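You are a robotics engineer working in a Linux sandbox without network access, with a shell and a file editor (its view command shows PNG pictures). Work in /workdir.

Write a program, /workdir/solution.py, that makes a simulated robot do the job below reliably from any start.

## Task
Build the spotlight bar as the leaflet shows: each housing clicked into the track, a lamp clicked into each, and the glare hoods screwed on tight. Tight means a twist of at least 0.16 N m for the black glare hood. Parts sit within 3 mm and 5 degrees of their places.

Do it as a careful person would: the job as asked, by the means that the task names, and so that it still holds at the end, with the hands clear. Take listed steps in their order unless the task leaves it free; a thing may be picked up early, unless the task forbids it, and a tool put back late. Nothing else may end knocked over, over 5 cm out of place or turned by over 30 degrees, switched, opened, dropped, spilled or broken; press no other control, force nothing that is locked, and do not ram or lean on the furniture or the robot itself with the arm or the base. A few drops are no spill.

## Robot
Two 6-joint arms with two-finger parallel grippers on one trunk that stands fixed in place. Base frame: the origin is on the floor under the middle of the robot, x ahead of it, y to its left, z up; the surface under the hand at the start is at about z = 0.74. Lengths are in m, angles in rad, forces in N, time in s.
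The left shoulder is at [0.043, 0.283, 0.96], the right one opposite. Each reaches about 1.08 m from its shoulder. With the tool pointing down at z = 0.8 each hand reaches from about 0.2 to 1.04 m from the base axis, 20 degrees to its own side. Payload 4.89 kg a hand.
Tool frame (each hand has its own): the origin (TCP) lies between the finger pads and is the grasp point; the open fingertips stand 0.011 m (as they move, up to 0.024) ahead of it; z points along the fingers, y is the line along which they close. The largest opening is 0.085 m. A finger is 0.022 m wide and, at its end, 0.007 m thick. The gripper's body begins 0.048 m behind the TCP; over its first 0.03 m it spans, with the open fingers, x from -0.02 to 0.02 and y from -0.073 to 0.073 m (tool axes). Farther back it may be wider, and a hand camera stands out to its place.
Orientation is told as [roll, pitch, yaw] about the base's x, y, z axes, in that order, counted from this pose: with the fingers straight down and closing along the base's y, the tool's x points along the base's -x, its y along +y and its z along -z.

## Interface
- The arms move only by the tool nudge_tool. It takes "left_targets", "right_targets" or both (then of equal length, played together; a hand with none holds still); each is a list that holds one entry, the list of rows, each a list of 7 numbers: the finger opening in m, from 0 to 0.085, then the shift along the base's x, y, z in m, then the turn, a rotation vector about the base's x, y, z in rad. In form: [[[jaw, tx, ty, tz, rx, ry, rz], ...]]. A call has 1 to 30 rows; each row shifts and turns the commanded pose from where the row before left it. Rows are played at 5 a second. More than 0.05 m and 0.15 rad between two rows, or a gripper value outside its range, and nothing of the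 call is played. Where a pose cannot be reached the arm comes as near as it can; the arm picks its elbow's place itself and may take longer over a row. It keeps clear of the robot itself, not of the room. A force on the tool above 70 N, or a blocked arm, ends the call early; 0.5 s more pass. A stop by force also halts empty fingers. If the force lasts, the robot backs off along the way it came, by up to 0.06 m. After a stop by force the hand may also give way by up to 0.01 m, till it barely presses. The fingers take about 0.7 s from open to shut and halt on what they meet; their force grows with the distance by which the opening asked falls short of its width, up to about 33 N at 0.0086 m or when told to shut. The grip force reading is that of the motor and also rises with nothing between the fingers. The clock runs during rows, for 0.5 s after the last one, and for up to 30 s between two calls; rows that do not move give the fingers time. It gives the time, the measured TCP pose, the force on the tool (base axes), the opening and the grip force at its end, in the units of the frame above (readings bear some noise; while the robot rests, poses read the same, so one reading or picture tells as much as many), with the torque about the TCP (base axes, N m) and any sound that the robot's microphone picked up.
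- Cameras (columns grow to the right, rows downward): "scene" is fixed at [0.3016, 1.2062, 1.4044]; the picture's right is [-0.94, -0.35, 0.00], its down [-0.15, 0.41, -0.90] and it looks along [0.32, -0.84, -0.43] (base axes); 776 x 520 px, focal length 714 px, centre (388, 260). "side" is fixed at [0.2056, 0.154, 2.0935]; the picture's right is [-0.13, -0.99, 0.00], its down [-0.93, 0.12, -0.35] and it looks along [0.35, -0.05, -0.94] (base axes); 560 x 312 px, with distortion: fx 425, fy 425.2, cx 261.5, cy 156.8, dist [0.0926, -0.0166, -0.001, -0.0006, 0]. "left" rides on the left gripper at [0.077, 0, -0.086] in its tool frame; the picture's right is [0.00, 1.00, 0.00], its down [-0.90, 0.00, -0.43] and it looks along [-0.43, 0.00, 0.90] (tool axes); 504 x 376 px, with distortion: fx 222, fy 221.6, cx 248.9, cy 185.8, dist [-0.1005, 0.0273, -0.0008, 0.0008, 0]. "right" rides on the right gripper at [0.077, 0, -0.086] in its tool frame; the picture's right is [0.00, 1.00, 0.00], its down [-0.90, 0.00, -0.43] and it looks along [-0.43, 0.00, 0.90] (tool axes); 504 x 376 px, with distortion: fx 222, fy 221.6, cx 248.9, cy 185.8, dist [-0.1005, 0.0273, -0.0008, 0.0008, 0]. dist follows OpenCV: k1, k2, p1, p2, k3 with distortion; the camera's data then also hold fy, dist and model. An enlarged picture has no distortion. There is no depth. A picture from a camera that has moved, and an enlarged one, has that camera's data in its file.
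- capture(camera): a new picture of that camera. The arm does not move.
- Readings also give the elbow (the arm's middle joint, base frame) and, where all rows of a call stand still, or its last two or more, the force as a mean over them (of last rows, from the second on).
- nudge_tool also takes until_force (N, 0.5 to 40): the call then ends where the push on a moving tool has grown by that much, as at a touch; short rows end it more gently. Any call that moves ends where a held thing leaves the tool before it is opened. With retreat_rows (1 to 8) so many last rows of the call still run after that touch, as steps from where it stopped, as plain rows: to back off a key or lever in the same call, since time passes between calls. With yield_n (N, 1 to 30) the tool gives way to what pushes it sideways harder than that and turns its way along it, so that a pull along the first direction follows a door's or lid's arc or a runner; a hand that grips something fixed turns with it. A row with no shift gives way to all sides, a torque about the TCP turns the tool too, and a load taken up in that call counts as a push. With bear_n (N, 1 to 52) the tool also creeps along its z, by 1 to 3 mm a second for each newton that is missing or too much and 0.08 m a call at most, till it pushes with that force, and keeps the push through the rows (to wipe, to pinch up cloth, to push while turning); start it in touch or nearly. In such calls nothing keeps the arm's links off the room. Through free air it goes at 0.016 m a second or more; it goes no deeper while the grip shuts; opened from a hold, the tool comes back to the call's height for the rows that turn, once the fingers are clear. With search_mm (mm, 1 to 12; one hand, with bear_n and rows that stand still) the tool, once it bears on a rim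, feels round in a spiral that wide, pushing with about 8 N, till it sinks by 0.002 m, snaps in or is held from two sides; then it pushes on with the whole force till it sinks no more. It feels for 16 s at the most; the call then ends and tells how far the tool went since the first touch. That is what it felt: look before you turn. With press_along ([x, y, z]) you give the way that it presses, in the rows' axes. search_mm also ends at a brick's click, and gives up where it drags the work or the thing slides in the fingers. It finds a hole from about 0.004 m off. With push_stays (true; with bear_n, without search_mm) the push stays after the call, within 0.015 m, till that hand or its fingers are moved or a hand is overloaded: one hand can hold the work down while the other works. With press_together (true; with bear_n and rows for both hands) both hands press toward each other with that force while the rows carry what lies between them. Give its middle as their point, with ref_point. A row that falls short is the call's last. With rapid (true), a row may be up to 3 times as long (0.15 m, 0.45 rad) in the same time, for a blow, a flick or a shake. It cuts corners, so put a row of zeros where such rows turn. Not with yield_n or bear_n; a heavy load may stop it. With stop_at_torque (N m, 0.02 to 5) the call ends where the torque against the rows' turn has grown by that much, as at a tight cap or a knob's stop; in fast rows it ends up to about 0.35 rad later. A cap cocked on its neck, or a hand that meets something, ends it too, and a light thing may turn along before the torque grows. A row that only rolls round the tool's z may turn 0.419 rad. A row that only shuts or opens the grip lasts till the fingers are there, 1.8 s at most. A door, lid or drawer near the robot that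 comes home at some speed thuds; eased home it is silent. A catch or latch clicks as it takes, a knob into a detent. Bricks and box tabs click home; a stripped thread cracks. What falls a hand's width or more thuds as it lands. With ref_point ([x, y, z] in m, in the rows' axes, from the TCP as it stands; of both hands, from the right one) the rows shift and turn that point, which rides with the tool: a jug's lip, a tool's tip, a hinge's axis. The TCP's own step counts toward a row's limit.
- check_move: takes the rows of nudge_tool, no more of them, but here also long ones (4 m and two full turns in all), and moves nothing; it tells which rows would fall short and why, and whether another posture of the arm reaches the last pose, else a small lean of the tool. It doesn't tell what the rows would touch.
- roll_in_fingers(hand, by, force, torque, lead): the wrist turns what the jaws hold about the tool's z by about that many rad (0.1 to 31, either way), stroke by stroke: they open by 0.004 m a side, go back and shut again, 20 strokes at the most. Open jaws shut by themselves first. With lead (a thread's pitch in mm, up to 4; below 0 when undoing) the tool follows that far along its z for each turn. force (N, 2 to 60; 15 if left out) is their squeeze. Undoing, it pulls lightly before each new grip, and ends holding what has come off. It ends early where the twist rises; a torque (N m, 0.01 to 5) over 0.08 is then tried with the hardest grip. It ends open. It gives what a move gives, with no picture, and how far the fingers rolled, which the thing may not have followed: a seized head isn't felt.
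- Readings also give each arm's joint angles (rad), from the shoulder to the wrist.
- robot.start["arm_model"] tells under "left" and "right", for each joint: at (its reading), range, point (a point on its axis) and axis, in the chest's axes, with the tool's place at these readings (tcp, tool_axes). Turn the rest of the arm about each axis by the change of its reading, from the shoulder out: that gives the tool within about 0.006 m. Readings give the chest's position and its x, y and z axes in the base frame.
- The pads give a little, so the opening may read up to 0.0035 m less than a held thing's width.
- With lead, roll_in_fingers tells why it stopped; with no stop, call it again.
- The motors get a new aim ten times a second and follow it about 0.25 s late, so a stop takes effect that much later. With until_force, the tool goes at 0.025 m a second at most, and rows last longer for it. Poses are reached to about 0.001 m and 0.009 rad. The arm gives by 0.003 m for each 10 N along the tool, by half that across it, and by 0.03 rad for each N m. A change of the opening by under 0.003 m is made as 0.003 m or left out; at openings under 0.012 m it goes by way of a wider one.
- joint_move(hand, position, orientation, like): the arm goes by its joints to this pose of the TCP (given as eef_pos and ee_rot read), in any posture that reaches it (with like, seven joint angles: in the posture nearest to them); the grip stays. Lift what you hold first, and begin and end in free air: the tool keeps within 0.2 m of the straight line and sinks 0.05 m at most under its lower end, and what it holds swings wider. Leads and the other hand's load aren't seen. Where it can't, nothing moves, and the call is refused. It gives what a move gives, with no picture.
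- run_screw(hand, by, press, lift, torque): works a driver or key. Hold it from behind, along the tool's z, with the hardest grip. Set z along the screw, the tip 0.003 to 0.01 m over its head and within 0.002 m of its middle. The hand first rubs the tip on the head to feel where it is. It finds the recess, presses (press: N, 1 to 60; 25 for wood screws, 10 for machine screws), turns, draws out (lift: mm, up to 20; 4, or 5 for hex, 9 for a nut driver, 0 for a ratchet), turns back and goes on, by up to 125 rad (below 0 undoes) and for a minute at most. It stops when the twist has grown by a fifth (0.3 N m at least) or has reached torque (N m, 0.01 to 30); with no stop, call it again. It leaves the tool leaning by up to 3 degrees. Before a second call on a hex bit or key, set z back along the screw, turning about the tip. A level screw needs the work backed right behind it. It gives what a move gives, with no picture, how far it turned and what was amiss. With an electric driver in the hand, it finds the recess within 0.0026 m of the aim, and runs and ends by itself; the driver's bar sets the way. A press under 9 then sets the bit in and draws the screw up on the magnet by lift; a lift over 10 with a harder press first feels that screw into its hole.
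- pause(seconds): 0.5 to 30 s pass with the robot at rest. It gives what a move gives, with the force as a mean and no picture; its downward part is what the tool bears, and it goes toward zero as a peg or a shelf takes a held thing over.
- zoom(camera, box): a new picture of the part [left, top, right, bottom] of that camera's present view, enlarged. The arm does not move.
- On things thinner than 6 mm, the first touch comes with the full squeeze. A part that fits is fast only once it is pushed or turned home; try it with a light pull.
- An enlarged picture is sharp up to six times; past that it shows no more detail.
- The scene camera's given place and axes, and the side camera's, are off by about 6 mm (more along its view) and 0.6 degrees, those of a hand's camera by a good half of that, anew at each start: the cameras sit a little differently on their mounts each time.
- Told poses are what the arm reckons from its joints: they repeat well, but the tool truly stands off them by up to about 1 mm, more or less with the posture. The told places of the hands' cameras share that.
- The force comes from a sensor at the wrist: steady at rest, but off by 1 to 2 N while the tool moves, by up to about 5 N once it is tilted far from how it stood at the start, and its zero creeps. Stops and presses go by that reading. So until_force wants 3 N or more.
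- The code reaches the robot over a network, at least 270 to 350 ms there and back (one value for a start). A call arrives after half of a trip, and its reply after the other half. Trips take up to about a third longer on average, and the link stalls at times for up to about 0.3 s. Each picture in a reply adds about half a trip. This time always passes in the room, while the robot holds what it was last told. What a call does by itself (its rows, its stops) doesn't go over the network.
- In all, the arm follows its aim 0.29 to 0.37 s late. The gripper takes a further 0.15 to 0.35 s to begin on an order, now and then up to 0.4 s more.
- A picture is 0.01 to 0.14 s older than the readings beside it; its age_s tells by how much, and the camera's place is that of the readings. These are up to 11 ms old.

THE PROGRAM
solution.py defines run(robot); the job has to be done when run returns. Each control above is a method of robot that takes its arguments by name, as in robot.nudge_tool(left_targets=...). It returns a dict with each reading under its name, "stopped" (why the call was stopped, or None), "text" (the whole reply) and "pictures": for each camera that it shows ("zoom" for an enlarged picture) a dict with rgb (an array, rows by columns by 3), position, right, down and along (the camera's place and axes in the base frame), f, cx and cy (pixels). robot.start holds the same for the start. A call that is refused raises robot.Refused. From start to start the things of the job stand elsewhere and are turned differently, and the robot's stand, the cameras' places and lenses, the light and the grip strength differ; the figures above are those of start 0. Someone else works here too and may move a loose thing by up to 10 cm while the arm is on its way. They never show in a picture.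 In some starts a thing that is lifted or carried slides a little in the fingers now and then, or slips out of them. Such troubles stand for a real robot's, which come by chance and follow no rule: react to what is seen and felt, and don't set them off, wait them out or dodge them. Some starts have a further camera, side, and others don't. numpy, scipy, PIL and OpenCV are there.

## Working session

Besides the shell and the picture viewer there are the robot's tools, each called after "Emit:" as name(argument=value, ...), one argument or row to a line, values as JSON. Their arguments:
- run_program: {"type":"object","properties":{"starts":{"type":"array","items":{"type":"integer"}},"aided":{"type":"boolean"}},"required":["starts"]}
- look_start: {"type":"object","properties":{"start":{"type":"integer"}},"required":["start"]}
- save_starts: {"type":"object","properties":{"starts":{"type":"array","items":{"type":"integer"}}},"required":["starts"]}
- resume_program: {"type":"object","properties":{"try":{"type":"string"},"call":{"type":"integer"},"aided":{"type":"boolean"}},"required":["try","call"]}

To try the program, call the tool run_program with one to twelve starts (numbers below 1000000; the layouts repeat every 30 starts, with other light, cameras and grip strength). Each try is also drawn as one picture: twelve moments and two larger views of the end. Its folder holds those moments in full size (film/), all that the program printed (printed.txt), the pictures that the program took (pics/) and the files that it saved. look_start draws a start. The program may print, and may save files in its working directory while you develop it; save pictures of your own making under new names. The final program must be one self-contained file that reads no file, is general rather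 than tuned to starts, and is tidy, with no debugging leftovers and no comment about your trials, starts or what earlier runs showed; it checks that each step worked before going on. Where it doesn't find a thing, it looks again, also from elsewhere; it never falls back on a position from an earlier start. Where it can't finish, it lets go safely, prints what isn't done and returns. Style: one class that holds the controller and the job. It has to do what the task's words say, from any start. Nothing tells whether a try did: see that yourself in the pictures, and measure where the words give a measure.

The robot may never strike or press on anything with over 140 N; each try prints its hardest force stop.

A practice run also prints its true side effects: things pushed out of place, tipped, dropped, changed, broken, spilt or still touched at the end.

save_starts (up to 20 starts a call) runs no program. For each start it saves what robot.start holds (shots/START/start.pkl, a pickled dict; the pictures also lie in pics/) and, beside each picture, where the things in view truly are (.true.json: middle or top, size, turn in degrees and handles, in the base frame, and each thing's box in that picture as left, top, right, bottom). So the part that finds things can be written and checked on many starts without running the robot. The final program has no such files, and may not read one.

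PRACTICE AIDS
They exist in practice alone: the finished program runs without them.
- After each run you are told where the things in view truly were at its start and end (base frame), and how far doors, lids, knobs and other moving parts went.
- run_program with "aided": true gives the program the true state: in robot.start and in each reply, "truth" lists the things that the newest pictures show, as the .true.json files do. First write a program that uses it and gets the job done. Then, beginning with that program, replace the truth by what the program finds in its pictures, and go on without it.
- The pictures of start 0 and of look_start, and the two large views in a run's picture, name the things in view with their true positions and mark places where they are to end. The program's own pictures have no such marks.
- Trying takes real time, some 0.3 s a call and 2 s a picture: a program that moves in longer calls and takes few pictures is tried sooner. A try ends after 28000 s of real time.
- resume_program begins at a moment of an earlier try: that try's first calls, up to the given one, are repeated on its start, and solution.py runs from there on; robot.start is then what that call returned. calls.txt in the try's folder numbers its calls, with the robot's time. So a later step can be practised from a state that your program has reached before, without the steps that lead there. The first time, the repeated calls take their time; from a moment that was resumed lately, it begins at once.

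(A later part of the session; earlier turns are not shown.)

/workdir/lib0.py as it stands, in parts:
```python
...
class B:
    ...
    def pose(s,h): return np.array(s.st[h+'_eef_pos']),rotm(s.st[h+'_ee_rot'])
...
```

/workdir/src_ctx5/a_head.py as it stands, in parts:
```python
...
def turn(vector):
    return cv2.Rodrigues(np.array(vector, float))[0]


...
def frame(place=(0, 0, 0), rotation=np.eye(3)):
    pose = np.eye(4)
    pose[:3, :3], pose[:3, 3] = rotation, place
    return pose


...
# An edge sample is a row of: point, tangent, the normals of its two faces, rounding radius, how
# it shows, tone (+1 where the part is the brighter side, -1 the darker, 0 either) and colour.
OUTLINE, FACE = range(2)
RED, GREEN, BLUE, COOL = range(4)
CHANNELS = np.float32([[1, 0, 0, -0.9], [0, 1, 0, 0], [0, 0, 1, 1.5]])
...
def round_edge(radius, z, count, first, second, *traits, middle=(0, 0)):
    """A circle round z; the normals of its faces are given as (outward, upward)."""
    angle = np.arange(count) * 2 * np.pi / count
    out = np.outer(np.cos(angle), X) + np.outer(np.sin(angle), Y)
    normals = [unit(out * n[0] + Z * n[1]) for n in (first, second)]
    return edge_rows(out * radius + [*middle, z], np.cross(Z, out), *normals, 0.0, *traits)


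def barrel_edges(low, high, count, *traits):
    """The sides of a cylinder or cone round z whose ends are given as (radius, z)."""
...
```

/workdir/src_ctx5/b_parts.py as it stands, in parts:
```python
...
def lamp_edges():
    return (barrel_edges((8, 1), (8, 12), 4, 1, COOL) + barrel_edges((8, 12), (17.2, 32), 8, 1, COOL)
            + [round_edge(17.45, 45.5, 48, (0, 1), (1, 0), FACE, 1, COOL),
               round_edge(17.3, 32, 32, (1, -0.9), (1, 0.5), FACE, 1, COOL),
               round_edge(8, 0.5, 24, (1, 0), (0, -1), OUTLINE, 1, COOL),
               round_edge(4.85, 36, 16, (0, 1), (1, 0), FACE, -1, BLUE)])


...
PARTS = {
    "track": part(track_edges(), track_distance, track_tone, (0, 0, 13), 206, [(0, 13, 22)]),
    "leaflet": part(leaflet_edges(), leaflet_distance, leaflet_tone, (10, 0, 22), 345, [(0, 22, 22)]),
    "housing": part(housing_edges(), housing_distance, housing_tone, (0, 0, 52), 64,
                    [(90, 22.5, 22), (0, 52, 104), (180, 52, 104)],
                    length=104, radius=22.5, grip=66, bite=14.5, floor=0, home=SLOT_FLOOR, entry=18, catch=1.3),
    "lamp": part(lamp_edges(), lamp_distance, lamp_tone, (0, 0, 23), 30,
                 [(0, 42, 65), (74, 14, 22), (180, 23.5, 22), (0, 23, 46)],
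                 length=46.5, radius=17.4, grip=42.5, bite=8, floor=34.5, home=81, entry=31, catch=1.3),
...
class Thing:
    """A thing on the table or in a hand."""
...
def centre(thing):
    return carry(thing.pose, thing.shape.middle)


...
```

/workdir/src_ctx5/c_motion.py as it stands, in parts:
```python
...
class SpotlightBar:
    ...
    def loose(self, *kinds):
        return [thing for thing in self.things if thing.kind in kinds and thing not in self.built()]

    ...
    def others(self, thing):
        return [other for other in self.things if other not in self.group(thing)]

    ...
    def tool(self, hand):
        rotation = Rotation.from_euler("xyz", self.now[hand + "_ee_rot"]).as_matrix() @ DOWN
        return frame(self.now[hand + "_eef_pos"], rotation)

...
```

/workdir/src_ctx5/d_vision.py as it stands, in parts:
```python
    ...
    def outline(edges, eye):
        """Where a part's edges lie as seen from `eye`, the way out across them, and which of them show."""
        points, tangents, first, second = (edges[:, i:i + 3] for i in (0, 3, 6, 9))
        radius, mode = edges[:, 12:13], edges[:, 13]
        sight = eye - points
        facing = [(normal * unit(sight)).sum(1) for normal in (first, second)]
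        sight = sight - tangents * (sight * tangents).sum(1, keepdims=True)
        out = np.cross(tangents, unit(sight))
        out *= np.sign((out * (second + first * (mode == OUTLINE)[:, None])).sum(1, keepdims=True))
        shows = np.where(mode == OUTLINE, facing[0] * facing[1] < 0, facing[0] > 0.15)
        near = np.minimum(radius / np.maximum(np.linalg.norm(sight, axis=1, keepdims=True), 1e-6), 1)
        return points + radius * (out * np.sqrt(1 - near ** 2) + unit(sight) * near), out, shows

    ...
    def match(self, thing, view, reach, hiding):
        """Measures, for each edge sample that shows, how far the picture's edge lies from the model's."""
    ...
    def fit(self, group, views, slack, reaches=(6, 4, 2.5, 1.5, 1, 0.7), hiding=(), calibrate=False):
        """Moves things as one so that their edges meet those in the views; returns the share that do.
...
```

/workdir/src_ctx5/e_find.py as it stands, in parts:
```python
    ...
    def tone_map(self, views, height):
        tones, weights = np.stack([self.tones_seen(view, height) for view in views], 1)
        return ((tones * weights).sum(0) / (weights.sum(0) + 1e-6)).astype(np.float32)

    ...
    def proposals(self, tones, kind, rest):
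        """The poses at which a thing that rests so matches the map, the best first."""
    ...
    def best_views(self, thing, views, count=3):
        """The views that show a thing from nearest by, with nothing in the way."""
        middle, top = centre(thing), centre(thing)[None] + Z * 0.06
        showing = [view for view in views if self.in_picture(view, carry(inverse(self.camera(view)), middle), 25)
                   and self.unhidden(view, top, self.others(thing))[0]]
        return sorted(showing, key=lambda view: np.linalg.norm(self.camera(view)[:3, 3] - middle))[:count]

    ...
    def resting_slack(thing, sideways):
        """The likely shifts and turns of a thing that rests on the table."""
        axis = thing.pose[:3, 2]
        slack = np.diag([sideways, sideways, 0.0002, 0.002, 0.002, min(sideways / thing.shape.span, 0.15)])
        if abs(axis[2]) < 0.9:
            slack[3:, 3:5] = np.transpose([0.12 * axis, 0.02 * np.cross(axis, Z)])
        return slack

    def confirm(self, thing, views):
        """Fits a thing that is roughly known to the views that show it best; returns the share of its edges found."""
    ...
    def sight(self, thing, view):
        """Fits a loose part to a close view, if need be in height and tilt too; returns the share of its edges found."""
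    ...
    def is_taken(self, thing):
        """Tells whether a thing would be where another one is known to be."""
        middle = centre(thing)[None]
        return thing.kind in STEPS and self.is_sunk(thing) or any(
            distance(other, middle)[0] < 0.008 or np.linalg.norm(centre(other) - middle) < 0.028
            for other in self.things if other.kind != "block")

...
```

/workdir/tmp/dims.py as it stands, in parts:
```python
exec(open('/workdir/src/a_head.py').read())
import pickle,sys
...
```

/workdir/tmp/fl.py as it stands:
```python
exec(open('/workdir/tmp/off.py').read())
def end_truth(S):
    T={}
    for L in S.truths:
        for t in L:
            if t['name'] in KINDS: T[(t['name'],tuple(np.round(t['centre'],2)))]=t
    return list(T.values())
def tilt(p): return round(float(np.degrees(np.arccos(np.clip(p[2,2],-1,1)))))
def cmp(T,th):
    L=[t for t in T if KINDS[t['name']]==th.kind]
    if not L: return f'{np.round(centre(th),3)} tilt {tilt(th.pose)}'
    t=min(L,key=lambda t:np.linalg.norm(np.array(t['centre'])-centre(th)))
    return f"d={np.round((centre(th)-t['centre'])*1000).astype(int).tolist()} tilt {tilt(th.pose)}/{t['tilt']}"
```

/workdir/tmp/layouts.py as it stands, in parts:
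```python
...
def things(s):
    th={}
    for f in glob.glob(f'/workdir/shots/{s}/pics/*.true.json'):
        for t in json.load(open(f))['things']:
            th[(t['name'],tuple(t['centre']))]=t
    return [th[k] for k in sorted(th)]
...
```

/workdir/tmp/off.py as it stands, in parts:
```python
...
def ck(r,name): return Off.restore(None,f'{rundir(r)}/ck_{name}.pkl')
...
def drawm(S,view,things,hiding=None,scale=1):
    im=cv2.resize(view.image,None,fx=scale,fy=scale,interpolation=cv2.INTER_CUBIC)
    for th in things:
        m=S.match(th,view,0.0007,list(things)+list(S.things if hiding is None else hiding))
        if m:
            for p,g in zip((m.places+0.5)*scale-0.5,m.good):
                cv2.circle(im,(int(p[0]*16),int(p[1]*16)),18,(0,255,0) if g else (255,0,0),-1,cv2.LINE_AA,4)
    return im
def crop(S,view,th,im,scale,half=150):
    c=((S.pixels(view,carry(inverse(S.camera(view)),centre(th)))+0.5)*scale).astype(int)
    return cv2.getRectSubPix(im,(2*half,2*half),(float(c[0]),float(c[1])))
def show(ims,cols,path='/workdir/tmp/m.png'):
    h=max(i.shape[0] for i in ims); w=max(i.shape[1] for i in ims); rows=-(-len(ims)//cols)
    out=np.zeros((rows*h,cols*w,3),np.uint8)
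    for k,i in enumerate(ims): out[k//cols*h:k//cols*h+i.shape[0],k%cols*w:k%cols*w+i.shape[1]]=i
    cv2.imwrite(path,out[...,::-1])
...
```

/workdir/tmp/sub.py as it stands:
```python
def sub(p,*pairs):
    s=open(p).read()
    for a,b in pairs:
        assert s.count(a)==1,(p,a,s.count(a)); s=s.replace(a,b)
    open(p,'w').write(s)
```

View /workdir/runs/024_start307/film.png

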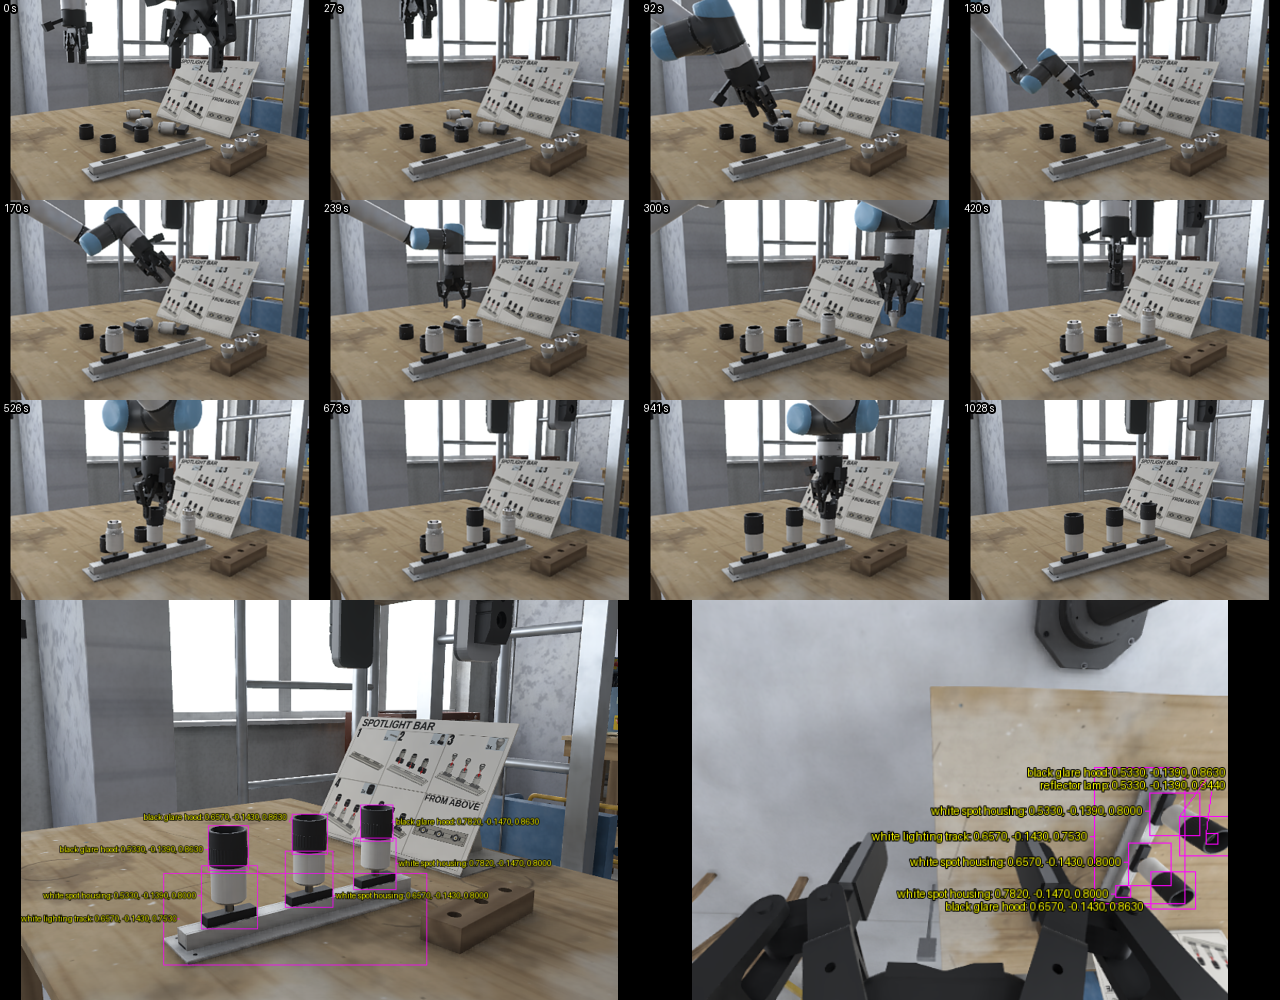

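```bash
cd /workdir; grep -n "sight lamp" runs/023_*/log.txt | awk '$NF>45' ; cat tmp/drop.py | head -70; ls runs/020_start122 | head -20
```

```text
runs/023_start243/log.txt:65:[170] sight lamp [0.63, 0.55] [ 0.6622 -0.2436  0.7553] 71
runs/023_start243/log.txt:71:[198] sight lamp [0.73, 0.74] [ 0.6618 -0.2445  0.7552] 72
runs/023_start243/log.txt:73:[198] sight lamp [0.74, 0.75] [ 0.6619 -0.2445  0.7552] 73
runs/023_start243/log.txt:76:[209] sight lamp [0.34, 0.43] [0.6006 0.0962 0.7584] 90
runs/023_start243/log.txt:83:[260] sight lamp [0.53, 0.72] [0.6063 0.1018 0.7499] 75
runs/023_start243/log.txt:84:[262] sight lamp [0.45, 0.57] [0.6063 0.1018 0.7499] 75
runs/023_start243/log.txt:90:[282] sight lamp [0.52, 0.65] [0.6065 0.1018 0.754 ] 67
runs/023_start259/log.txt:74:[222] sight lamp [0.69, 0.91] [ 0.6161 -0.1092  0.7585] 71
runs/023_start259/log.txt:76:[222] sight lamp [0.89] [ 0.6161 -0.1092  0.7585] 71
runs/023_start259/log.txt:78:[224] sight lamp [0.91] [ 0.6163 -0.1089  0.7585] 71
runs/023_start259/log.txt:80:[224] sight lamp [0.91] [ 0.6163 -0.1089  0.7585] 71
runs/023_start259/log.txt:83:[235] sight lamp [0.47, 0.49] [ 0.5152 -0.1995  0.7629] 90
runs/023_start259/log.txt:89:[256] sight lamp [0.6, 0.63] [ 0.5088 -0.2043  0.7561] 66
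runs/023_start259/log.txt:95:[278] sight lamp [0.59, 0.64] [ 0.509  -0.2044  0.7559] 67


class Dev(DevMixin, SpotlightBar):
    SNAP = False

    def say(s, *a):
        print(f'[{s.robot.n}]', *a)

    def confirm(s, thing, views):
        r = super().confirm(thing, views)
        if len(views) == 1: s.say('confirm', thing.kind, round(r, 2), centre(thing))
        return r

    def take_stock(s, views):
        s.views = views; s.checkpoint(f's{s.robot.n}'); s.views = None
        r = super().take_stock(views)
        s.say('stock', r, 'table', round(s.table, 4), ' '.join(f'{t.kind[:4]}{np.round(centre(t), 3).tolist()}' for t in s.things))
        pickle.dump([(t.kind, t.pose) for t in s.things], open(f'things_{s.robot.n}.pkl', 'wb'))
        return r

    def calibrate(s, hand):
        r = super().calibrate(hand); s.say('calibrate', hand, r, s.table); return r

    def look(s, hand, *a):
        v = super().look(hand, *a); s.last_view = v
        s.__dict__.setdefault('names', {})[id(v.image)] = s.robot.n
        s.checkpoint(f'v{s.robot.n}'); return v

    def sight_bar(s, view, sideways):
        p = s.track.pose
        try: super().sight_bar(view, sideways)
        finally:
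            d = inverse(p) @ s.track.pose
            s.say('bar', np.round(d[:3, 3] * 1000, 1), round(turn_vector(d[:3, :3])[2], 4), 'share', round(s.share, 2))
            if s.SNAP: s.snap(view, s.built(), 'bar')

    def fit(s, *a, **k):
        s.share = super().fit(*a, **k); s.shares = getattr(s, 'shares', [])[-8:] + [round(float(s.share), 2)]; return s.share

    def sits(s, thing, views):
        r = super().sits(thing, views); s.say('sits', thing.kind, r, round(s.share, 2)); return r

    def measure_load(s, hand, view, hiding=()):
        th = s.held[hand]; p = th.in_hand; s.shares = []
        try: super().measure_load(hand, view, hiding)
        finally:
            d = inverse(p) @ th.in_hand
            s.say('load', th.kind, np.round(d[:3, 3] * 1000, 1), np.round(turn_vector(d[:3, :3]), 3), s.shares)
            if s.SNAP:
                pr = Thing(th.kind, view.tool @ th.in_hand); pr.in_hand, pr.shape = th.in_hand, HELD_SHAPES[th.kind]
                s.snap(view, [pr], 'load')

    def pick(s, thing, hand, lean, pose, opening):
        s.say('PICK', thing.kind, hand, round(lean, 2), pose[:3, 3], round(opening, 3)); return super().pick(thing, hand, lean, pose, opening)

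    def set_down(s, hand, seats):
        s.say('SET DOWN'); return super().set_down(hand, seats)

    def height_left(s, hand, seat):
        h = super().height_left(hand, seat)
        if getattr(s, 'said', None) != s.robot.n: s.say('left', round(h * 1000, 1), s.force(hand)); s.said = s.robot.n
        return h

    def press_home(s, hand):
        n = s.robot.n; r = super().press_home(hand); s.say('press', r, s.robot.n - n, s.force(hand)); return r

    def push_in(s, seat):
        s.say('PUSH IN', seat); return super().push_in(seat)

    def tighten(s, seat):
calls.txt
ck_63_r.pkl
ck_end.pkl
ck_s18.pkl
ck_s39.pkl
ck_s80.pkl
ck_v111.pkl
ck_v12.pkl
ck_v122.pkl
ck_v133.pkl
ck_v14.pkl
ck_v143.pkl
ck_v153.pkl
ck_v16.pkl
ck_v165.pkl
ck_v167.pkl
ck_v169.pkl
ck_v171.pkl
ck_v174.pkl
ck_v176.pkl
```

```bash
cd /workdir; cat > tmp/p1.py <<'EOF'
exec(open('/workdir/tmp/fl.py').read())
ims=[]
for r,n in ((243,170),(243,198),(243,209),(243,260),(243,282),(259,235),(259,256),(259,278)):
    S=ck(r,f'v{n}'); v=S.last_view
    L=[t for t in S.loose('lamp') if t.pose[2,2]<0.9]
    th=min(L,key=lambda t:np.linalg.norm(centre(t)-v.tool[:3,3]))
    sc=5
    raw=cv2.resize(v.image,None,fx=sc,fy=sc,interpolation=cv2.INTER_CUBIC)
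    ims.append(crop(S,v,th,raw,sc,190))
    sh=S.sight(th,v)
    ims.append(crop(S,v,th,drawm(S,v,[th],scale=sc),sc,190))
    print(r,n,sh,tilt(th.pose),centre(th))
show(ims,4)
EOF
python3 tmp/p1.py
```

```text
243 170 0.6336633663366337 71 [ 0.6622 -0.2436  0.7553]
243 198 0.7281553398058253 72 [ 0.6618 -0.2445  0.7552]
243 209 0.3404255319148936 90 [0.6006 0.0962 0.7584]
243 260 0.7169811320754716 75 [0.6063 0.1018 0.7499]
243 282 0.5196078431372549 67 [0.6065 0.1018 0.754 ]
259 235 0.46808510638297873 90 [ 0.5152 -0.1995  0.7629]
259 256 0.5980392156862745 66 [ 0.5088 -0.2043  0.7561]
259 278 0.594059405940594 67 [ 0.509  -0.2044  0.7559]
```

View /workdir/tmp/m.png

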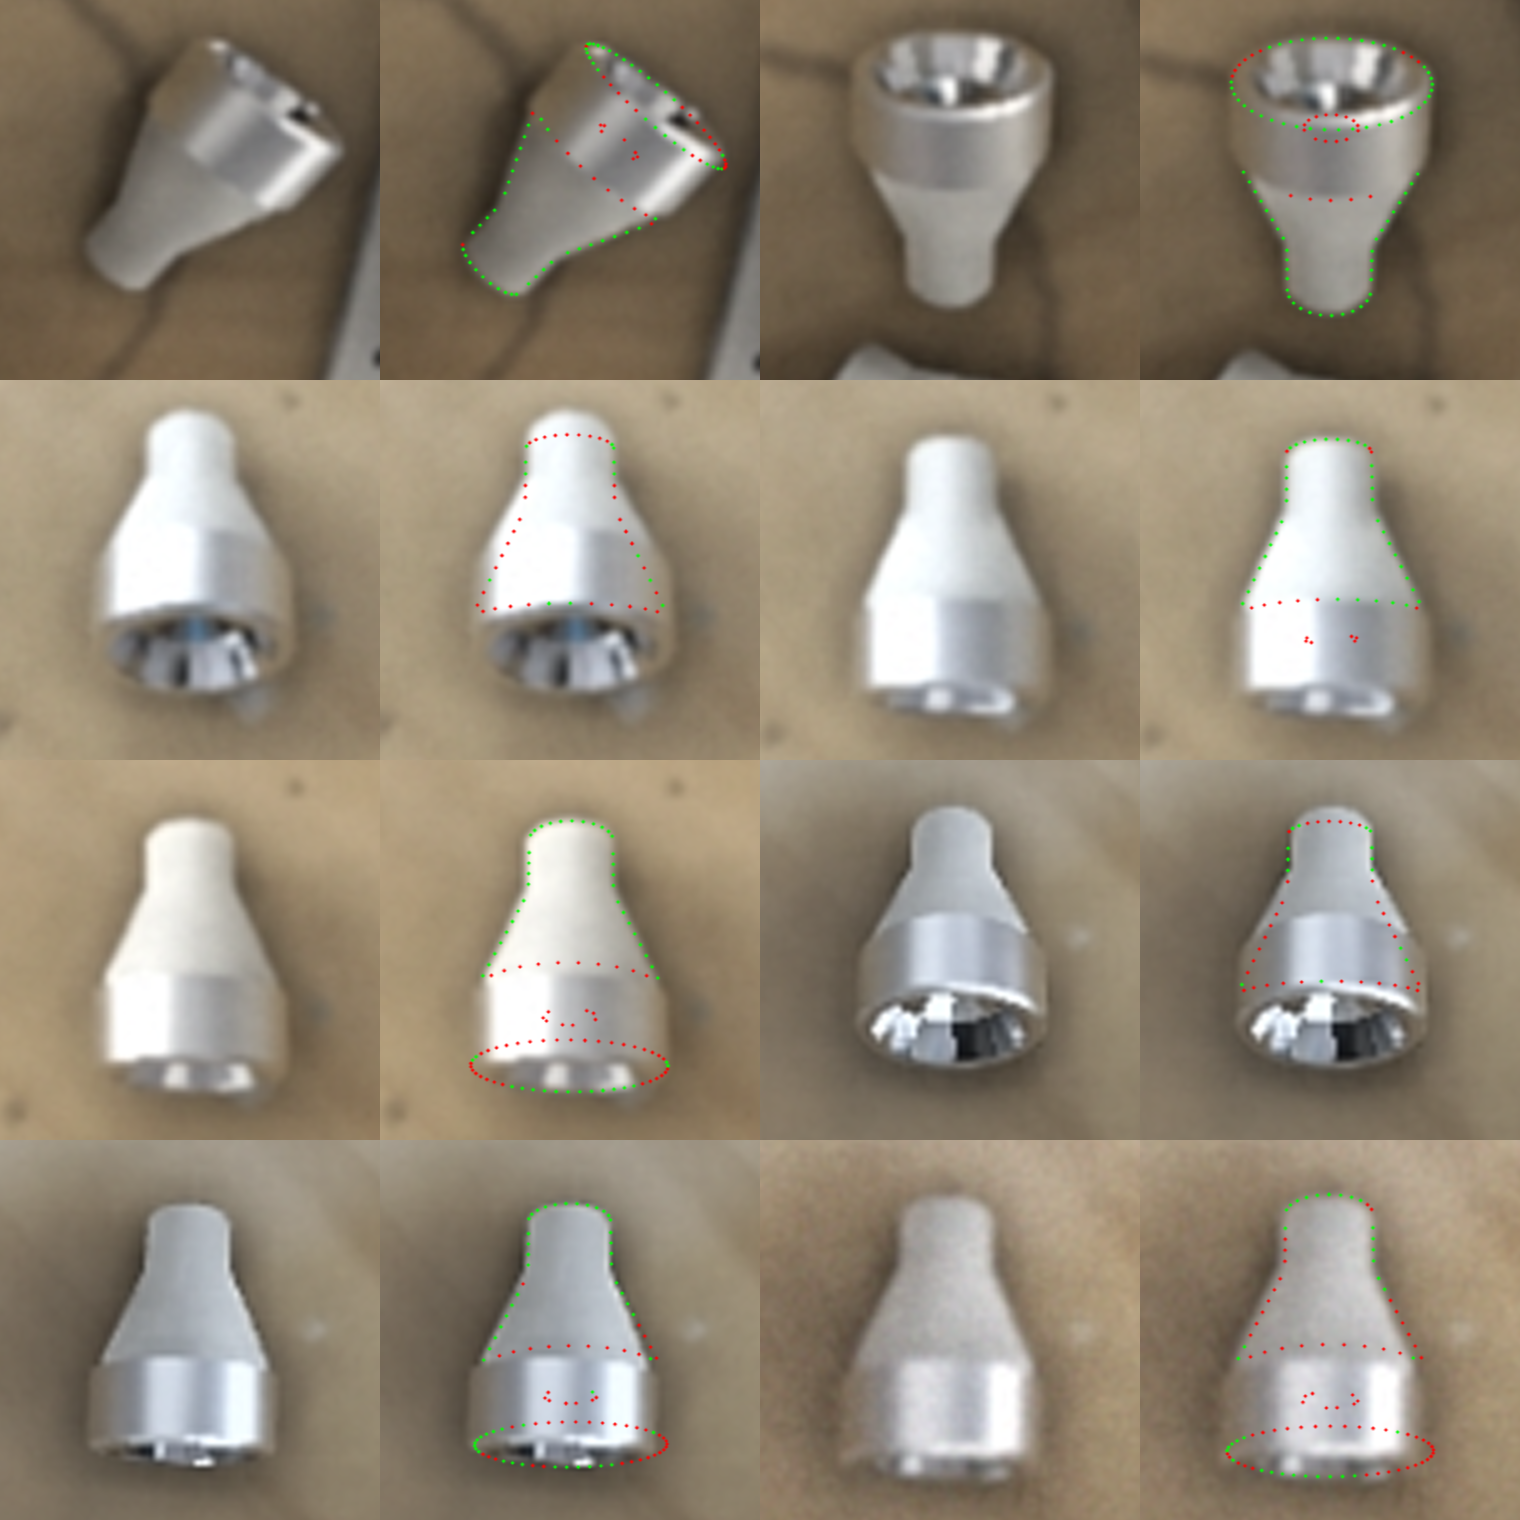

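```bash
cd /workdir; cat tmp/o16.py; cat > tmp/p2.py <<'EOF'
exec(open('/workdir/tmp/fl.py').read())
for r in (122,125,129,132,136,138,139,147):
    S=ck(r,'end'); T=end_truth(S)
    print(r,len(S.views),[(np.round(t['centre'],3).tolist(),t['tilt'],t['yaw']) for t in T if 'lamp' in t['name'] and 'block' not in t['name'] and not (t['tilt']<3 and abs(t['centre'][2]-0.782)<0.002)])
    print('    hoods',[(np.round(t['centre'],3).tolist(),t['tilt'],t['yaw']) for t in T if 'hood' in t['name'] and not (t['tilt']<3 and abs(t['centre'][2]-0.762)<0.002)])
EOF
python3 tmp/p2.py; ls runs/023_*/ck_s*; grep -h "fallen\|DROP" runs/023_*/log.txt
```

```text
exec(open("/workdir/tmp/fl.py").read())
out=[]
def cands(S,views,kind,T,name):
    su={id(v):S.surprise(v) for v in views}
    for spot in SPOTS[:9]+S.last_seen[kind]:
        near=S.best_views(Thing(kind,frame((*spot,S.table))),views,5)
        for pose in S.guesses(kind,spot,[su[id(v)] for v in near])[:8] if near[1:] else ():
            th=Thing(kind,pose)
            if (sh:=S.best_views(th,views,4))[1:]:
                j=S.fit([th],sh,(0.004,0.005,0.15,0.15),(8,5,3,2,1.5,1),S.things)
                if j<0.4: continue
                single=[S.fit([Thing(kind,th.pose)],[v],(0.001,0.0005,0.005,0.005),(2,1.5,1),S.things) for v in sh]
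                pts=carry(th.pose,th.shape.middle+skin(th.shape)[0])
                pen=min(pts[:,2].min()-S.table,distance(S.track,pts).min())
                gap=min(pen,min(distance(o,pts).min() for o in S.things))
                near5=[su[id(v)] for v in S.best_views(th,views,5)]
                gain=S.gains(skin(th.shape),centre(th)[None],th.pose[None,:3,:3],near5,1)[0]
                L=[t for t in T if KINDS[t['name']]==kind]; t=min(L,key=lambda t:np.linalg.norm(np.array(t['centre'])-centre(th))) if L else dict(centre=[0,0,0],tilt=0)
                dt=abs(tilt(th.pose)-t['tilt']); dt=min(dt,abs(180-tilt(th.pose)-t['tilt'])) if kind=='hood' else dt
                out.append(dict(name=name,kind=kind,j=j,single=single,pen=pen,gap=gap,gain=gain,d=np.linalg.norm(np.array(t['centre'])-centre(th)),dt=dt,pose=th.pose,truth=tuple(t['centre']),
                   known=min([np.linalg.norm(centre(o)-centre(th)) for o in S.known(kind)]+[1])))
for r in map(int,sys.argv[1:]):
    S=ck(r,'end'); T=end_truth(S); S.last_seen={}; S.random=np.random.default_rng(0)
    for kind,plan,pose in S.drops:
        S.last_seen[kind]=carry(pose,PARTS[kind].middle)[:2]; cands(S,S.views[:8],kind,T,(r,plan))
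pickle.dump(out,open(f'/workdir/tmp/cands_{sys.argv[1]}.pkl','wb'))
122 22 [([0.771, 0.019, 0.845], 0, -59.0), ([0.769, 0.144, 0.845], 0, -88.0), ([0.774, -0.106, 0.772], 6, -115.0)]
    hoods [([0.725, -0.291, 0.765], 90, -124.0)]
125 22 []
    hoods []
129 22 [([0.685, -0.17, 0.844], 0, -95.0), ([0.729, -0.053, 0.844], 0, -95.0), ([0.773, 0.065, 0.844], 0, -95.0)]
    hoods [([0.773, 0.065, 0.867], 0, 79.0), ([0.685, -0.17, 0.867], 0, -66.0), ([0.729, -0.053, 0.867], 0, -10.0)]
132 22 [([0.641, -0.139, 0.754], 73, -73.0), ([0.821, -0.273, 0.754], 73, 173.0), ([0.845, -0.354, 0.788], 73, -117.0)]
    hoods [([0.812, 0.174, 0.765], 90, 67.0)]
136 22 [([0.632, -0.195, 0.763], 0, -88.0), ([0.721, -0.171, 0.763], 0, -80.0)]
    hoods [([0.793, -0.008, 0.765], 90, -128.0)]
138 22 [([0.726, -0.043, 0.78], 73, -29.0), ([0.727, -0.095, 0.771], 42, -74.0), ([0.731, 0.028, 0.844], 0, -74.0)]
    hoods [([1.204, -0.299, 0.024], 90, 179.0), ([0.736, 0.153, 0.867], 0, 144.0), ([0.731, 0.028, 0.867], 0, -79.0)]
139 22 [([0.683, -0.18, 0.771], 0, -77.0), ([0.863, -0.085, 0.763], 180, -111.0)]
    hoods [([0.401, 0.135, 0.765], 90, 157.0)]
147 22 [([0.678, -0.111, 0.845], 0, -112.0), ([0.672, 0.016, 0.771], 2, -55.0), ([0.666, 0.14, 0.851], 16, -55.0)]
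    hoods []
runs/023_start243/ck_s132.pkl
runs/023_start243/ck_s168.pkl
runs/023_start243/ck_s18.pkl
runs/023_start243/ck_s196.pkl
runs/023_start243/ck_s227.pkl
runs/023_start243/ck_s257.pkl
runs/023_start243/ck_s280.pkl
runs/023_start243/ck_s39.pkl
runs/023_start252/ck_s114.pkl
runs/023_start252/ck_s164.pkl
runs/023_start252/ck_s18.pkl
runs/023_start252/ck_s194.pkl
runs/023_start252/ck_s224.pkl
runs/023_start252/ck_s248.pkl
runs/023_start252/ck_s272.pkl
runs/023_start252/ck_s302.pkl
runs/023_start252/ck_s39.pkl
runs/023_start259/ck_s120.pkl
runs/023_start259/ck_s160.pkl
runs/023_start259/ck_s18.pkl
runs/023_start259/ck_s195.pkl
runs/023_start259/ck_s219.pkl
runs/023_start259/ck_s254.pkl
runs/023_start259/ck_s275.pkl
runs/023_start259/ck_s39.pkl
runs/023_start268/ck_s117.pkl
runs/023_start268/ck_s150.pkl
runs/023_start268/ck_s18.pkl
runs/023_start268/ck_s180.pkl
runs/023_start268/ck_s218.pkl
runs/023_start268/ck_s248.pkl
runs/023_start268/ck_s278.pkl
runs/023_start268/ck_s302.pkl
runs/023_start268/ck_s39.pkl
DROP lamp 111 [ 0.393 -0.154  0.872]
[132] fallen lamp [ 0.3937 -0.156   0.8451] tilt 0 True False 0.92
DROP lamp 147 [ 0.692 -0.234  0.876]
[168] fallen lamp [ 0.663  -0.2435  0.7553] tilt 70 False False 0.81
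DROP lamp 175 [ 0.54  -0.181  0.91 ]
[257] fallen lamp [0.6059 0.1018 0.7547] tilt 67 False False 0.78
[280] fallen lamp [0.6065 0.1018 0.754 ] tilt 67 False False 0.76
DROP lamp 93 [ 0.759 -0.175  0.923]
[114] fallen lamp [ 0.7596 -0.1755  0.8455] tilt 0 True False 0.9
DROP lamp 143 [ 0.727 -0.286  0.904]
DROP lamp 173 [0.75  0.009 0.919]
[224] fallen lamp [ 0.9653 -0.0969  0.7713] tilt 35 False False 0.61
[248] fallen hood [ 0.5926 -0.1151  0.7613] tilt 2 False False 1.0
[248] fallen lamp [ 0.9662 -0.0939  0.771 ] tilt 43 False False 0.71
[272] fallen hood [0.8594 0.3028 0.7624] tilt 2 False False 1.0
[302] fallen lamp [ 0.9635 -0.0913  0.7745] tilt 43 False False 0.71
DROP lamp 99 [0.679 0.073 0.856]
[120] fallen lamp [0.679  0.0734 0.8458] tilt 0 True False 0.92
DROP lamp 139 [ 0.682 -0.177  0.856]
[160] fallen lamp [ 0.6821 -0.1771  0.8457] tilt 0 True False 0.79
DROP lamp 174 [ 0.678 -0.083  0.921]
[195] fallen lamp [ 0.6232 -0.1616  0.7555] tilt 69 False False 0.86
[219] fallen lamp [ 0.6159 -0.1093  0.7564] tilt 67 False False 0.9
[254] fallen lamp [ 0.5088 -0.2043  0.7561] tilt 66 False False 0.74
[275] fallen lamp [ 0.509  -0.2044  0.7559] tilt 67 False False 0.74
DROP lamp 96 [0.647 0.058 0.92 ]
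DROP lamp 130 [ 0.657 -0.033  0.857]
[150] fallen lamp [ 0.6568 -0.0345  0.8459] tilt 0 True False 0.91
DROP lamp 198 [0.645 0.09  0.856]
[218] fallen lamp [0.6464 0.0904 0.8451] tilt 0 True False 0.88
[248] fallen lamp [0.867  0.2248 0.7612] tilt 40 False False 0.75
[278] fallen hood [0.7546 0.0518 0.7608] tilt 1 False False 1.0
[302] fallen hood [ 0.7564 -0.0035  0.7619] tilt 1 False False 1.0
```

```bash
cd /workdir; cat > tmp/p3.py <<'EOF'
exec(open('/workdir/tmp/fl.py').read())
cases=[]
for r,n in ((243,170),(243,198),(243,209),(243,260),(243,282),(259,235),(259,256),(259,278)):
    S=ck(r,f'v{n}'); v=S.last_view
    L=[t for t in S.loose('lamp') if t.pose[2,2]<0.9]
    th=min(L,key=lambda t:np.linalg.norm(centre(t)-v.tool[:3,3]))
    ax=th.pose[:3,2]; yaw=np.arctan2(ax[0],-ax[1])
    th.pose=frame((*centre(th)[:2],S.table),turn(Z*yaw))@frame(Z*0.0142,turn(X*np.radians(73.5)))@frame(-th.shape.middle)
    cases.append((S,v,th,th.pose))
def model(r0,z1,r1,z2):
    return np.vstack(barrel_edges((r0,1),(r0,z1),4,1,COOL)+barrel_edges((r0,z1),(r1,z2),8,1,COOL)+[round_edge(r0,0.3,24,(1,0),(0,-1),OUTLINE,1,COOL)])
def ev(*p):
    PARTS['lamp'].edges=model(*p); res=[];sh=[]
    for S,v,th,pose in cases:
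        th.pose=pose
        sh.append(S.fit([th],[v],S.resting_slack(th,0.01),(12,8,5,3,2,1),S.others(th)))
        m=S.match(th,v,0.001,S.things); res+=list(np.minimum(np.abs(m.offsets),1))
    return round(np.mean(res),3),np.round(sh,2)
if __name__=='__main__':
  for p in itertools.product((7.7,8,8.3),(12,13,14,15),(16,16.6,17.2),(32,)):
    print(p,*ev(*p))
EOF
python3 tmp/p3.py | sort -t')' -k2 | head -12
```

```text
(8.3, 12, 17.2, 32) 0.281 [1.   1.   1.   0.94 0.97 1.   0.94 1.  ]
(8, 15, 16, 32) 0.302 [0.6  0.57 0.57 0.53 0.6  0.57 0.57 0.57]
(8, 15, 16.6, 32) 0.302 [0.6  0.57 0.57 0.53 0.6  0.57 0.57 0.57]
(8, 14, 16.6, 32) 0.305 [0.63 0.57 0.57 0.57 0.67 0.57 0.63 0.57]
(8, 14, 16, 32) 0.307 [0.63 0.57 0.57 0.57 0.63 0.57 0.63 0.57]
(8, 12, 17.2, 32) 0.309 [1.   1.   1.   0.94 1.   1.   1.   1.  ]
(8.3, 14, 16, 32) 0.322 [0.63 0.57 0.57 0.57 0.63 0.57 0.6  0.63]
(8, 13, 16, 32) 0.325 [0.67 0.63 0.63 0.6  0.67 0.63 0.63 0.63]
(7.7, 15, 16, 32) 0.329 [0.53 0.53 0.53 0.6  0.57 0.57 0.57 0.53]
(7.7, 15, 16.6, 32) 0.329 [0.53 0.53 0.53 0.6  0.57 0.57 0.57 0.53]
(7.7, 15, 17.2, 32) 0.337 [0.7  0.67 0.73 0.73 0.77 0.73 0.7  0.67]
(8, 15, 17.2, 32) 0.337 [0.83 0.73 0.73 0.73 0.83 0.7  0.8  0.8 ]
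```

```bash
cd /workdir; cat tmp/sub.py; cat > tmp/e1.py <<'EOF'
import sys; sys.path.insert(0,'/workdir/tmp')
from sub import sub
sub('/workdir/src/a_head.py',
("""# it shows, tone (+1 where the part is the brighter side, -1 the darker, 0 either) and colour.
OUTLINE, FACE = range(2)""",
"""# it shows, tone (+1 where the part is the brighter side, -1 the darker, 0 either) and colour.
# It shows as an outline, or else where the cosine of the view onto its first face is at least so much.
OUTLINE, FACE, HEAD_ON = 0.0, 0.15, 0.6"""))
sub('/workdir/src/d_vision.py',("facing[0] > 0.15)","facing[0] > mode)"))
sub('/workdir/src/b_parts.py',
("""[round_edge(17.45, 45.5, 48, (0, 1), (1, 0), FACE, 1, COOL),
               round_edge(17.3, 32, 32, (1, -0.9), (1, 0.5), FACE, 1, COOL),
               round_edge(8, 0.5, 24, (1, 0), (0, -1), OUTLINE, 1, COOL),
               round_edge(4.85, 36, 16, (0, 1), (1, 0), FACE, -1, BLUE)])""",
"""[round_edge(17.45, 45.5, 48, (0, 1), (1, 0), HEAD_ON, 1, COOL),
               round_edge(17.3, 32, 32, (0, -1), (1, 0), HEAD_ON, 1, COOL),
               round_edge(8, 0.5, 24, (1, 0), (0, -1), OUTLINE, 1, COOL),
               round_edge(4.85, 36, 16, (0, 1), (1, 0), HEAD_ON, -1, BLUE)])"""),
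("(74, 14, 22)","(73.5, 14.2, 22)"))
EOF
python3 tmp/e1.py; cat > tmp/p4.py <<'EOF'
exec(open('/workdir/tmp/fl.py').read())
# flat search for lying lamps: true against false candidates
CASES=[(243,'s168',[(0.663,-0.2435)]),(243,'s227',[(0.606,0.101),(0.708,-0.267)]),(243,'s280',[(0.606,0.101),(0.708,-0.267)]),(259,'s195',[(0.6232,-0.1616)]),(259,'s219',[(0.616,-0.109)]),(259,'s254',[(0.509,-0.204)]),
 (268,'s117',[(0.488,0.247)]),(268,'s248',[(0.488,0.247)]),(252,'s194',[]),(252,'s224',[]),(132,'end',[(0.641,-0.139),(0.821,-0.273)])]
def setup(r,name):
    S=ck(r,name); views=S.views if name!='end' else S.views[:8]
    S.random=np.random.default_rng(0)
    for t in S.loose('lamp'):
        if t.pose[2,2]<0.9: S.things.remove(t)
    return S,views
if __name__=='__main__':
  for r,name,T in CASES[int(sys.argv[1])::2]:
    S,views=setup(r,name)
    rest,h=PARTS['lamp'].rests[1]
    P=[Thing('lamp',p) for p in S.proposals(S.tone_map(views,h),'lamp',rest)]
    P=[p for p in P if not S.is_taken(p)][:90]
    out=[]
    for i,p in enumerate(P):
        sh=S.confirm(p,views); d=min([np.linalg.norm(centre(p)[:2]-t) for t in T]+[1])
        out.append((round(sh,2),i,round(d*1000),np.round(centre(p)[:2],3).tolist()))
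    print(r,name,len(views),len(P),'TRUE',[o[:3] for o in out if o[2]<20],'FALSE',sorted([o for o in out if o[2]>=20])[::-1][:4],flush=True)
EOF
(python3 tmp/p4.py 0 > tmp/a0.txt & python3 tmp/p4.py 1 > tmp/a1.txt; wait); cat tmp/a0.txt tmp/a1.txt
```

```text
def sub(p,*pairs):
    s=open(p).read()
    for a,b in pairs:
        assert s.count(a)==1,(p,a,s.count(a)); s=s.replace(a,b)
    open(p,'w').write(s)
243 s168 8 90 TRUE [(np.float64(1.0), 0, 0)] FALSE [(np.float64(0.6), 33, 59, [0.696, -0.195]), (np.float64(0.6), 9, 189, [0.795, -0.108]), (np.float64(0.54), 78, 793, [0.645, 0.549]), (np.float64(0.53), 11, 398, [0.567, -0.63])]
243 s280 8 90 TRUE [(np.float64(0.94), 0, 0), (np.float64(0.99), 1, 1)] FALSE [(np.float64(0.64), 57, 571, [1.083, 0.414]), (np.float64(0.58), 9, 389, [0.567, -0.63]), (np.float64(0.56), 11, 179, [0.795, -0.111]), (np.float64(0.5), 63, 277, [0.918, -0.447])]
259 s219 8 85 TRUE [(np.float64(0.99), 0, 1)] FALSE [(np.float64(0.69), 80, 383, [0.899, -0.368]), (np.float64(0.58), 56, 168, [0.717, -0.243]), (np.float64(0.58), 3, 232, [0.843, -0.063]), (np.float64(0.56), 47, 445, [0.966, -0.384])]
268 s117 8 90 TRUE [(np.float64(0.53), 29, 11)] FALSE [(np.float64(0.75), 7, 628, [1.082, 0.451]), (np.float64(0.56), 52, 632, [1.065, 0.504]), (np.float64(0.55), 4, 129, [0.603, 0.189]), (np.float64(0.54), 37, 359, [0.684, -0.054])]
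252 s194 8 89 TRUE [] FALSE [(np.float64(0.74), 10, 1000, [0.896, -0.063]), (np.float64(0.6), 28, 1000, [0.73, 0.043]), (np.float64(0.53), 41, 1000, [0.729, 0.093]), (np.float64(0.53), 29, 1000, [0.732, -0.156])]
132 end 8 90 TRUE [(np.float64(0.99), 0, 1), (np.float64(0.96), 2, 1)] FALSE [(np.float64(0.65), 4, 285, [0.823, 0.081]), (np.float64(0.61), 9, 223, [0.895, -0.063]), (np.float64(0.6), 6, 358, [0.879, 0.129]), (np.float64(0.57), 51, 250, [0.726, 0.096])]
243 s227 8 90 TRUE [(np.float64(0.99), 0, 1), (np.float64(0.96), 1, 1)] FALSE [(np.float64(0.72), 55, 496, [1.099, 0.153]), (np.float64(0.69), 60, 571, [1.084, 0.414]), (np.float64(0.67), 9, 391, [0.572, -0.633]), (np.float64(0.61), 10, 180, [0.799, -0.111])]
259 s195 8 83 TRUE [(np.float64(0.99), 0, 0)] FALSE [(np.float64(0.67), 73, 345, [0.9, -0.368]), (np.float64(0.62), 7, 243, [0.845, -0.063]), (np.float64(0.58), 21, 285, [0.642, 0.123]), (np.float64(0.58), 13, 768, [0.723, 0.6])]
259 s254 8 90 TRUE [(np.float64(1.0), 0, 0)] FALSE [(np.float64(0.65), 6, 365, [0.846, -0.063]), (np.float64(0.62), 80, 423, [0.899, -0.368]), (np.float64(0.59), 5, 938, [0.966, 0.615]), (np.float64(0.58), 46, 925, [1.002, 0.579])]
268 s248 22 85 TRUE [(np.float64(0.48), 38, 17)] FALSE [(np.float64(0.58), 34, 879, [1.074, -0.408]), (np.float64(0.58), 17, 327, [0.63, -0.048]), (np.float64(0.57), 15, 125, [0.603, 0.198]), (np.float64(0.54), 56, 180, [0.663, 0.288])]
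252 s224 22 77 TRUE [] FALSE [(np.float64(0.76), 4, 1000, [0.308, -0.117]), (np.float64(0.72), 16, 1000, [1.023, 0.607]), (np.float64(0.65), 53, 1000, [0.685, -0.585]), (np.float64(0.65), 14, 1000, [0.897, -0.064])]
```

```bash
cd /workdir; cat > tmp/p5.py <<'EOF'
exec(open('/workdir/tmp/p4.py').read().split("if __name__")[0])
ims=[]
for r,name,xy in ((268,'s117',(0.488,0.247)),(268,'s248',(0.488,0.247)),(252,'s194',(0.896,-0.063)),(252,'s224',(0.308,-0.117))):
    S,views=setup(r,name); th=Thing('lamp',frame((*xy,0.735)))
    B=S.best_views(th,views,4)
    for v in B+[B[0]]*(4-len(B)):
        ims.append(crop(S,v,th,cv2.resize(v.image,None,fx=4,fy=4,interpolation=cv2.INTER_CUBIC),4,130))
show(ims,4)
EOF
python3 tmp/p5.py; grep -n "" runs/023_start268/log.txt | sed -n 36,75p | cut -c1-220
```

```text
36:[117] stock True table 0.7399 trac[0.646, 0.09, 0.753] leaf[0.85, 0.087, 0.762] hood[0.773, 0.001, 0.762] hood[0.773, 0.143, 0.762] hood[0.501, -0.023, 0.762] lamp[0.53, -0.206, 0.782] lamp[0.598, -0.207, 0.782] bloc[
37:[117] PICK lamp left 0.0 [ 0.5978 -0.2074  0.8168] 0.053
38:[120] sight lamp [0.98] [ 0.5981 -0.2079  0.7821] 0
39:[120] sight lamp [0.86] [ 0.53   -0.2067  0.782 ] 0
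40:[120] sight lamp [0.98] [ 0.5981 -0.2079  0.7822] 0
41:[126] load lamp [-0.2  0.3 -0.1] [0.003 0.    0.   ] [0.99]
42:[127] bar [-0.7  0.5  0. ] 0.0006 share 0.88
43:[128] bar [ 0.  -0.4  0.1] 0.0022 share 0.91
44:DROP lamp 130 [ 0.657 -0.033  0.857]
45:[133] RECOVER
46:Looking again, since the lamp has slipped out of the fingers.
47:[150] fallen lamp [ 0.6568 -0.0345  0.8459] tilt 0 True False 0.91
48:[150] stock False table 0.7399 trac[0.646, 0.09, 0.753] leaf[0.85, 0.087, 0.762] hood[0.774, 0.001, 0.762] hood[0.773, 0.143, 0.762] hood[0.501, -0.022, 0.762] lamp[0.53, -0.206, 0.782] bloc[0.595, -0.205, 0.757] hous
49:[180] sits lamp 0.89
50:[180] stock False table 0.7399 trac[0.646, 0.09, 0.753] leaf[0.85, 0.087, 0.762] hood[0.774, 0.001, 0.762] hood[0.773, 0.144, 0.762] hood[0.501, -0.022, 0.762] lamp[0.53, -0.206, 0.782] bloc[0.595, -0.205, 0.757] hous
51:[180] PUSH IN 2
52:[182] bar [-0.6  0.1 -0.1] 0.0006 share 0.82
53:[185] press True 1 [-6.5 -1.7 30.4]
54:[186] PICK lamp left 0.0 [ 0.5298 -0.2063  0.8167] 0.053
55:[189] sight lamp [0.95] [ 0.5305 -0.2066  0.782 ] 0
56:[189] sight lamp [0.95] [ 0.5305 -0.2066  0.782 ] 0
57:[195] load lamp [-0.1  0.2  0.3] [0.001 0.002 0.   ] [0.97]
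58:[196] bar [0.3 0.4 0.2] 0.0004 share 0.89
59:[197] bar [ 0.2 -0.3  0.3] -0.0006 share 0.96
60:DROP lamp 198 [0.645 0.09  0.856]
61:[201] RECOVER
62:Looking again, since the lamp has slipped out of the fingers.
63:[218] fallen lamp [0.6464 0.0904 0.8451] tilt 0 True False 0.88
64:[218] stock False table 0.7399 trac[0.646, 0.09, 0.753] leaf[0.851, 0.087, 0.762] hood[0.774, 0.001, 0.762] hood[0.774, 0.143, 0.762] hood[0.501, -0.022, 0.762] bloc[0.595, -0.205, 0.757] hous[0.635, 0.215, 0.8] hous[
65:[248] sits lamp 0.88
66:[248] stock False table 0.7399 trac[0.646, 0.09, 0.753] leaf[0.85, 0.087, 0.762] hood[0.774, 0.001, 0.762] hood[0.773, 0.143, 0.762] hood[0.501, -0.022, 0.762] bloc[0.595, -0.205, 0.757] hous[0.635, 0.215, 0.8] hous[0
67:[248] fallen lamp [0.867  0.2248 0.7612] tilt 40 False False 0.75
68:[248] PUSH IN 1
69:[251] bar [-0.2 -0.1  0. ] 0.0001 share 0.87
70:[254] press True 1 [-5.3  1.3 27.2]
71:[255] PUSH FREE lamp [0.867  0.2248 0.7612] None
72:[255] PUSH FREE hood [0.7742 0.0008 0.7621] ('left', array([-0.023 ,  0.0554,  0.    ]))
73:[260] RECOVER
74:Looking again, since no lamp could be taken.
75:[278] fallen hood [0.7546 0.0518 0.7608] tilt 1 False False 1.0
```

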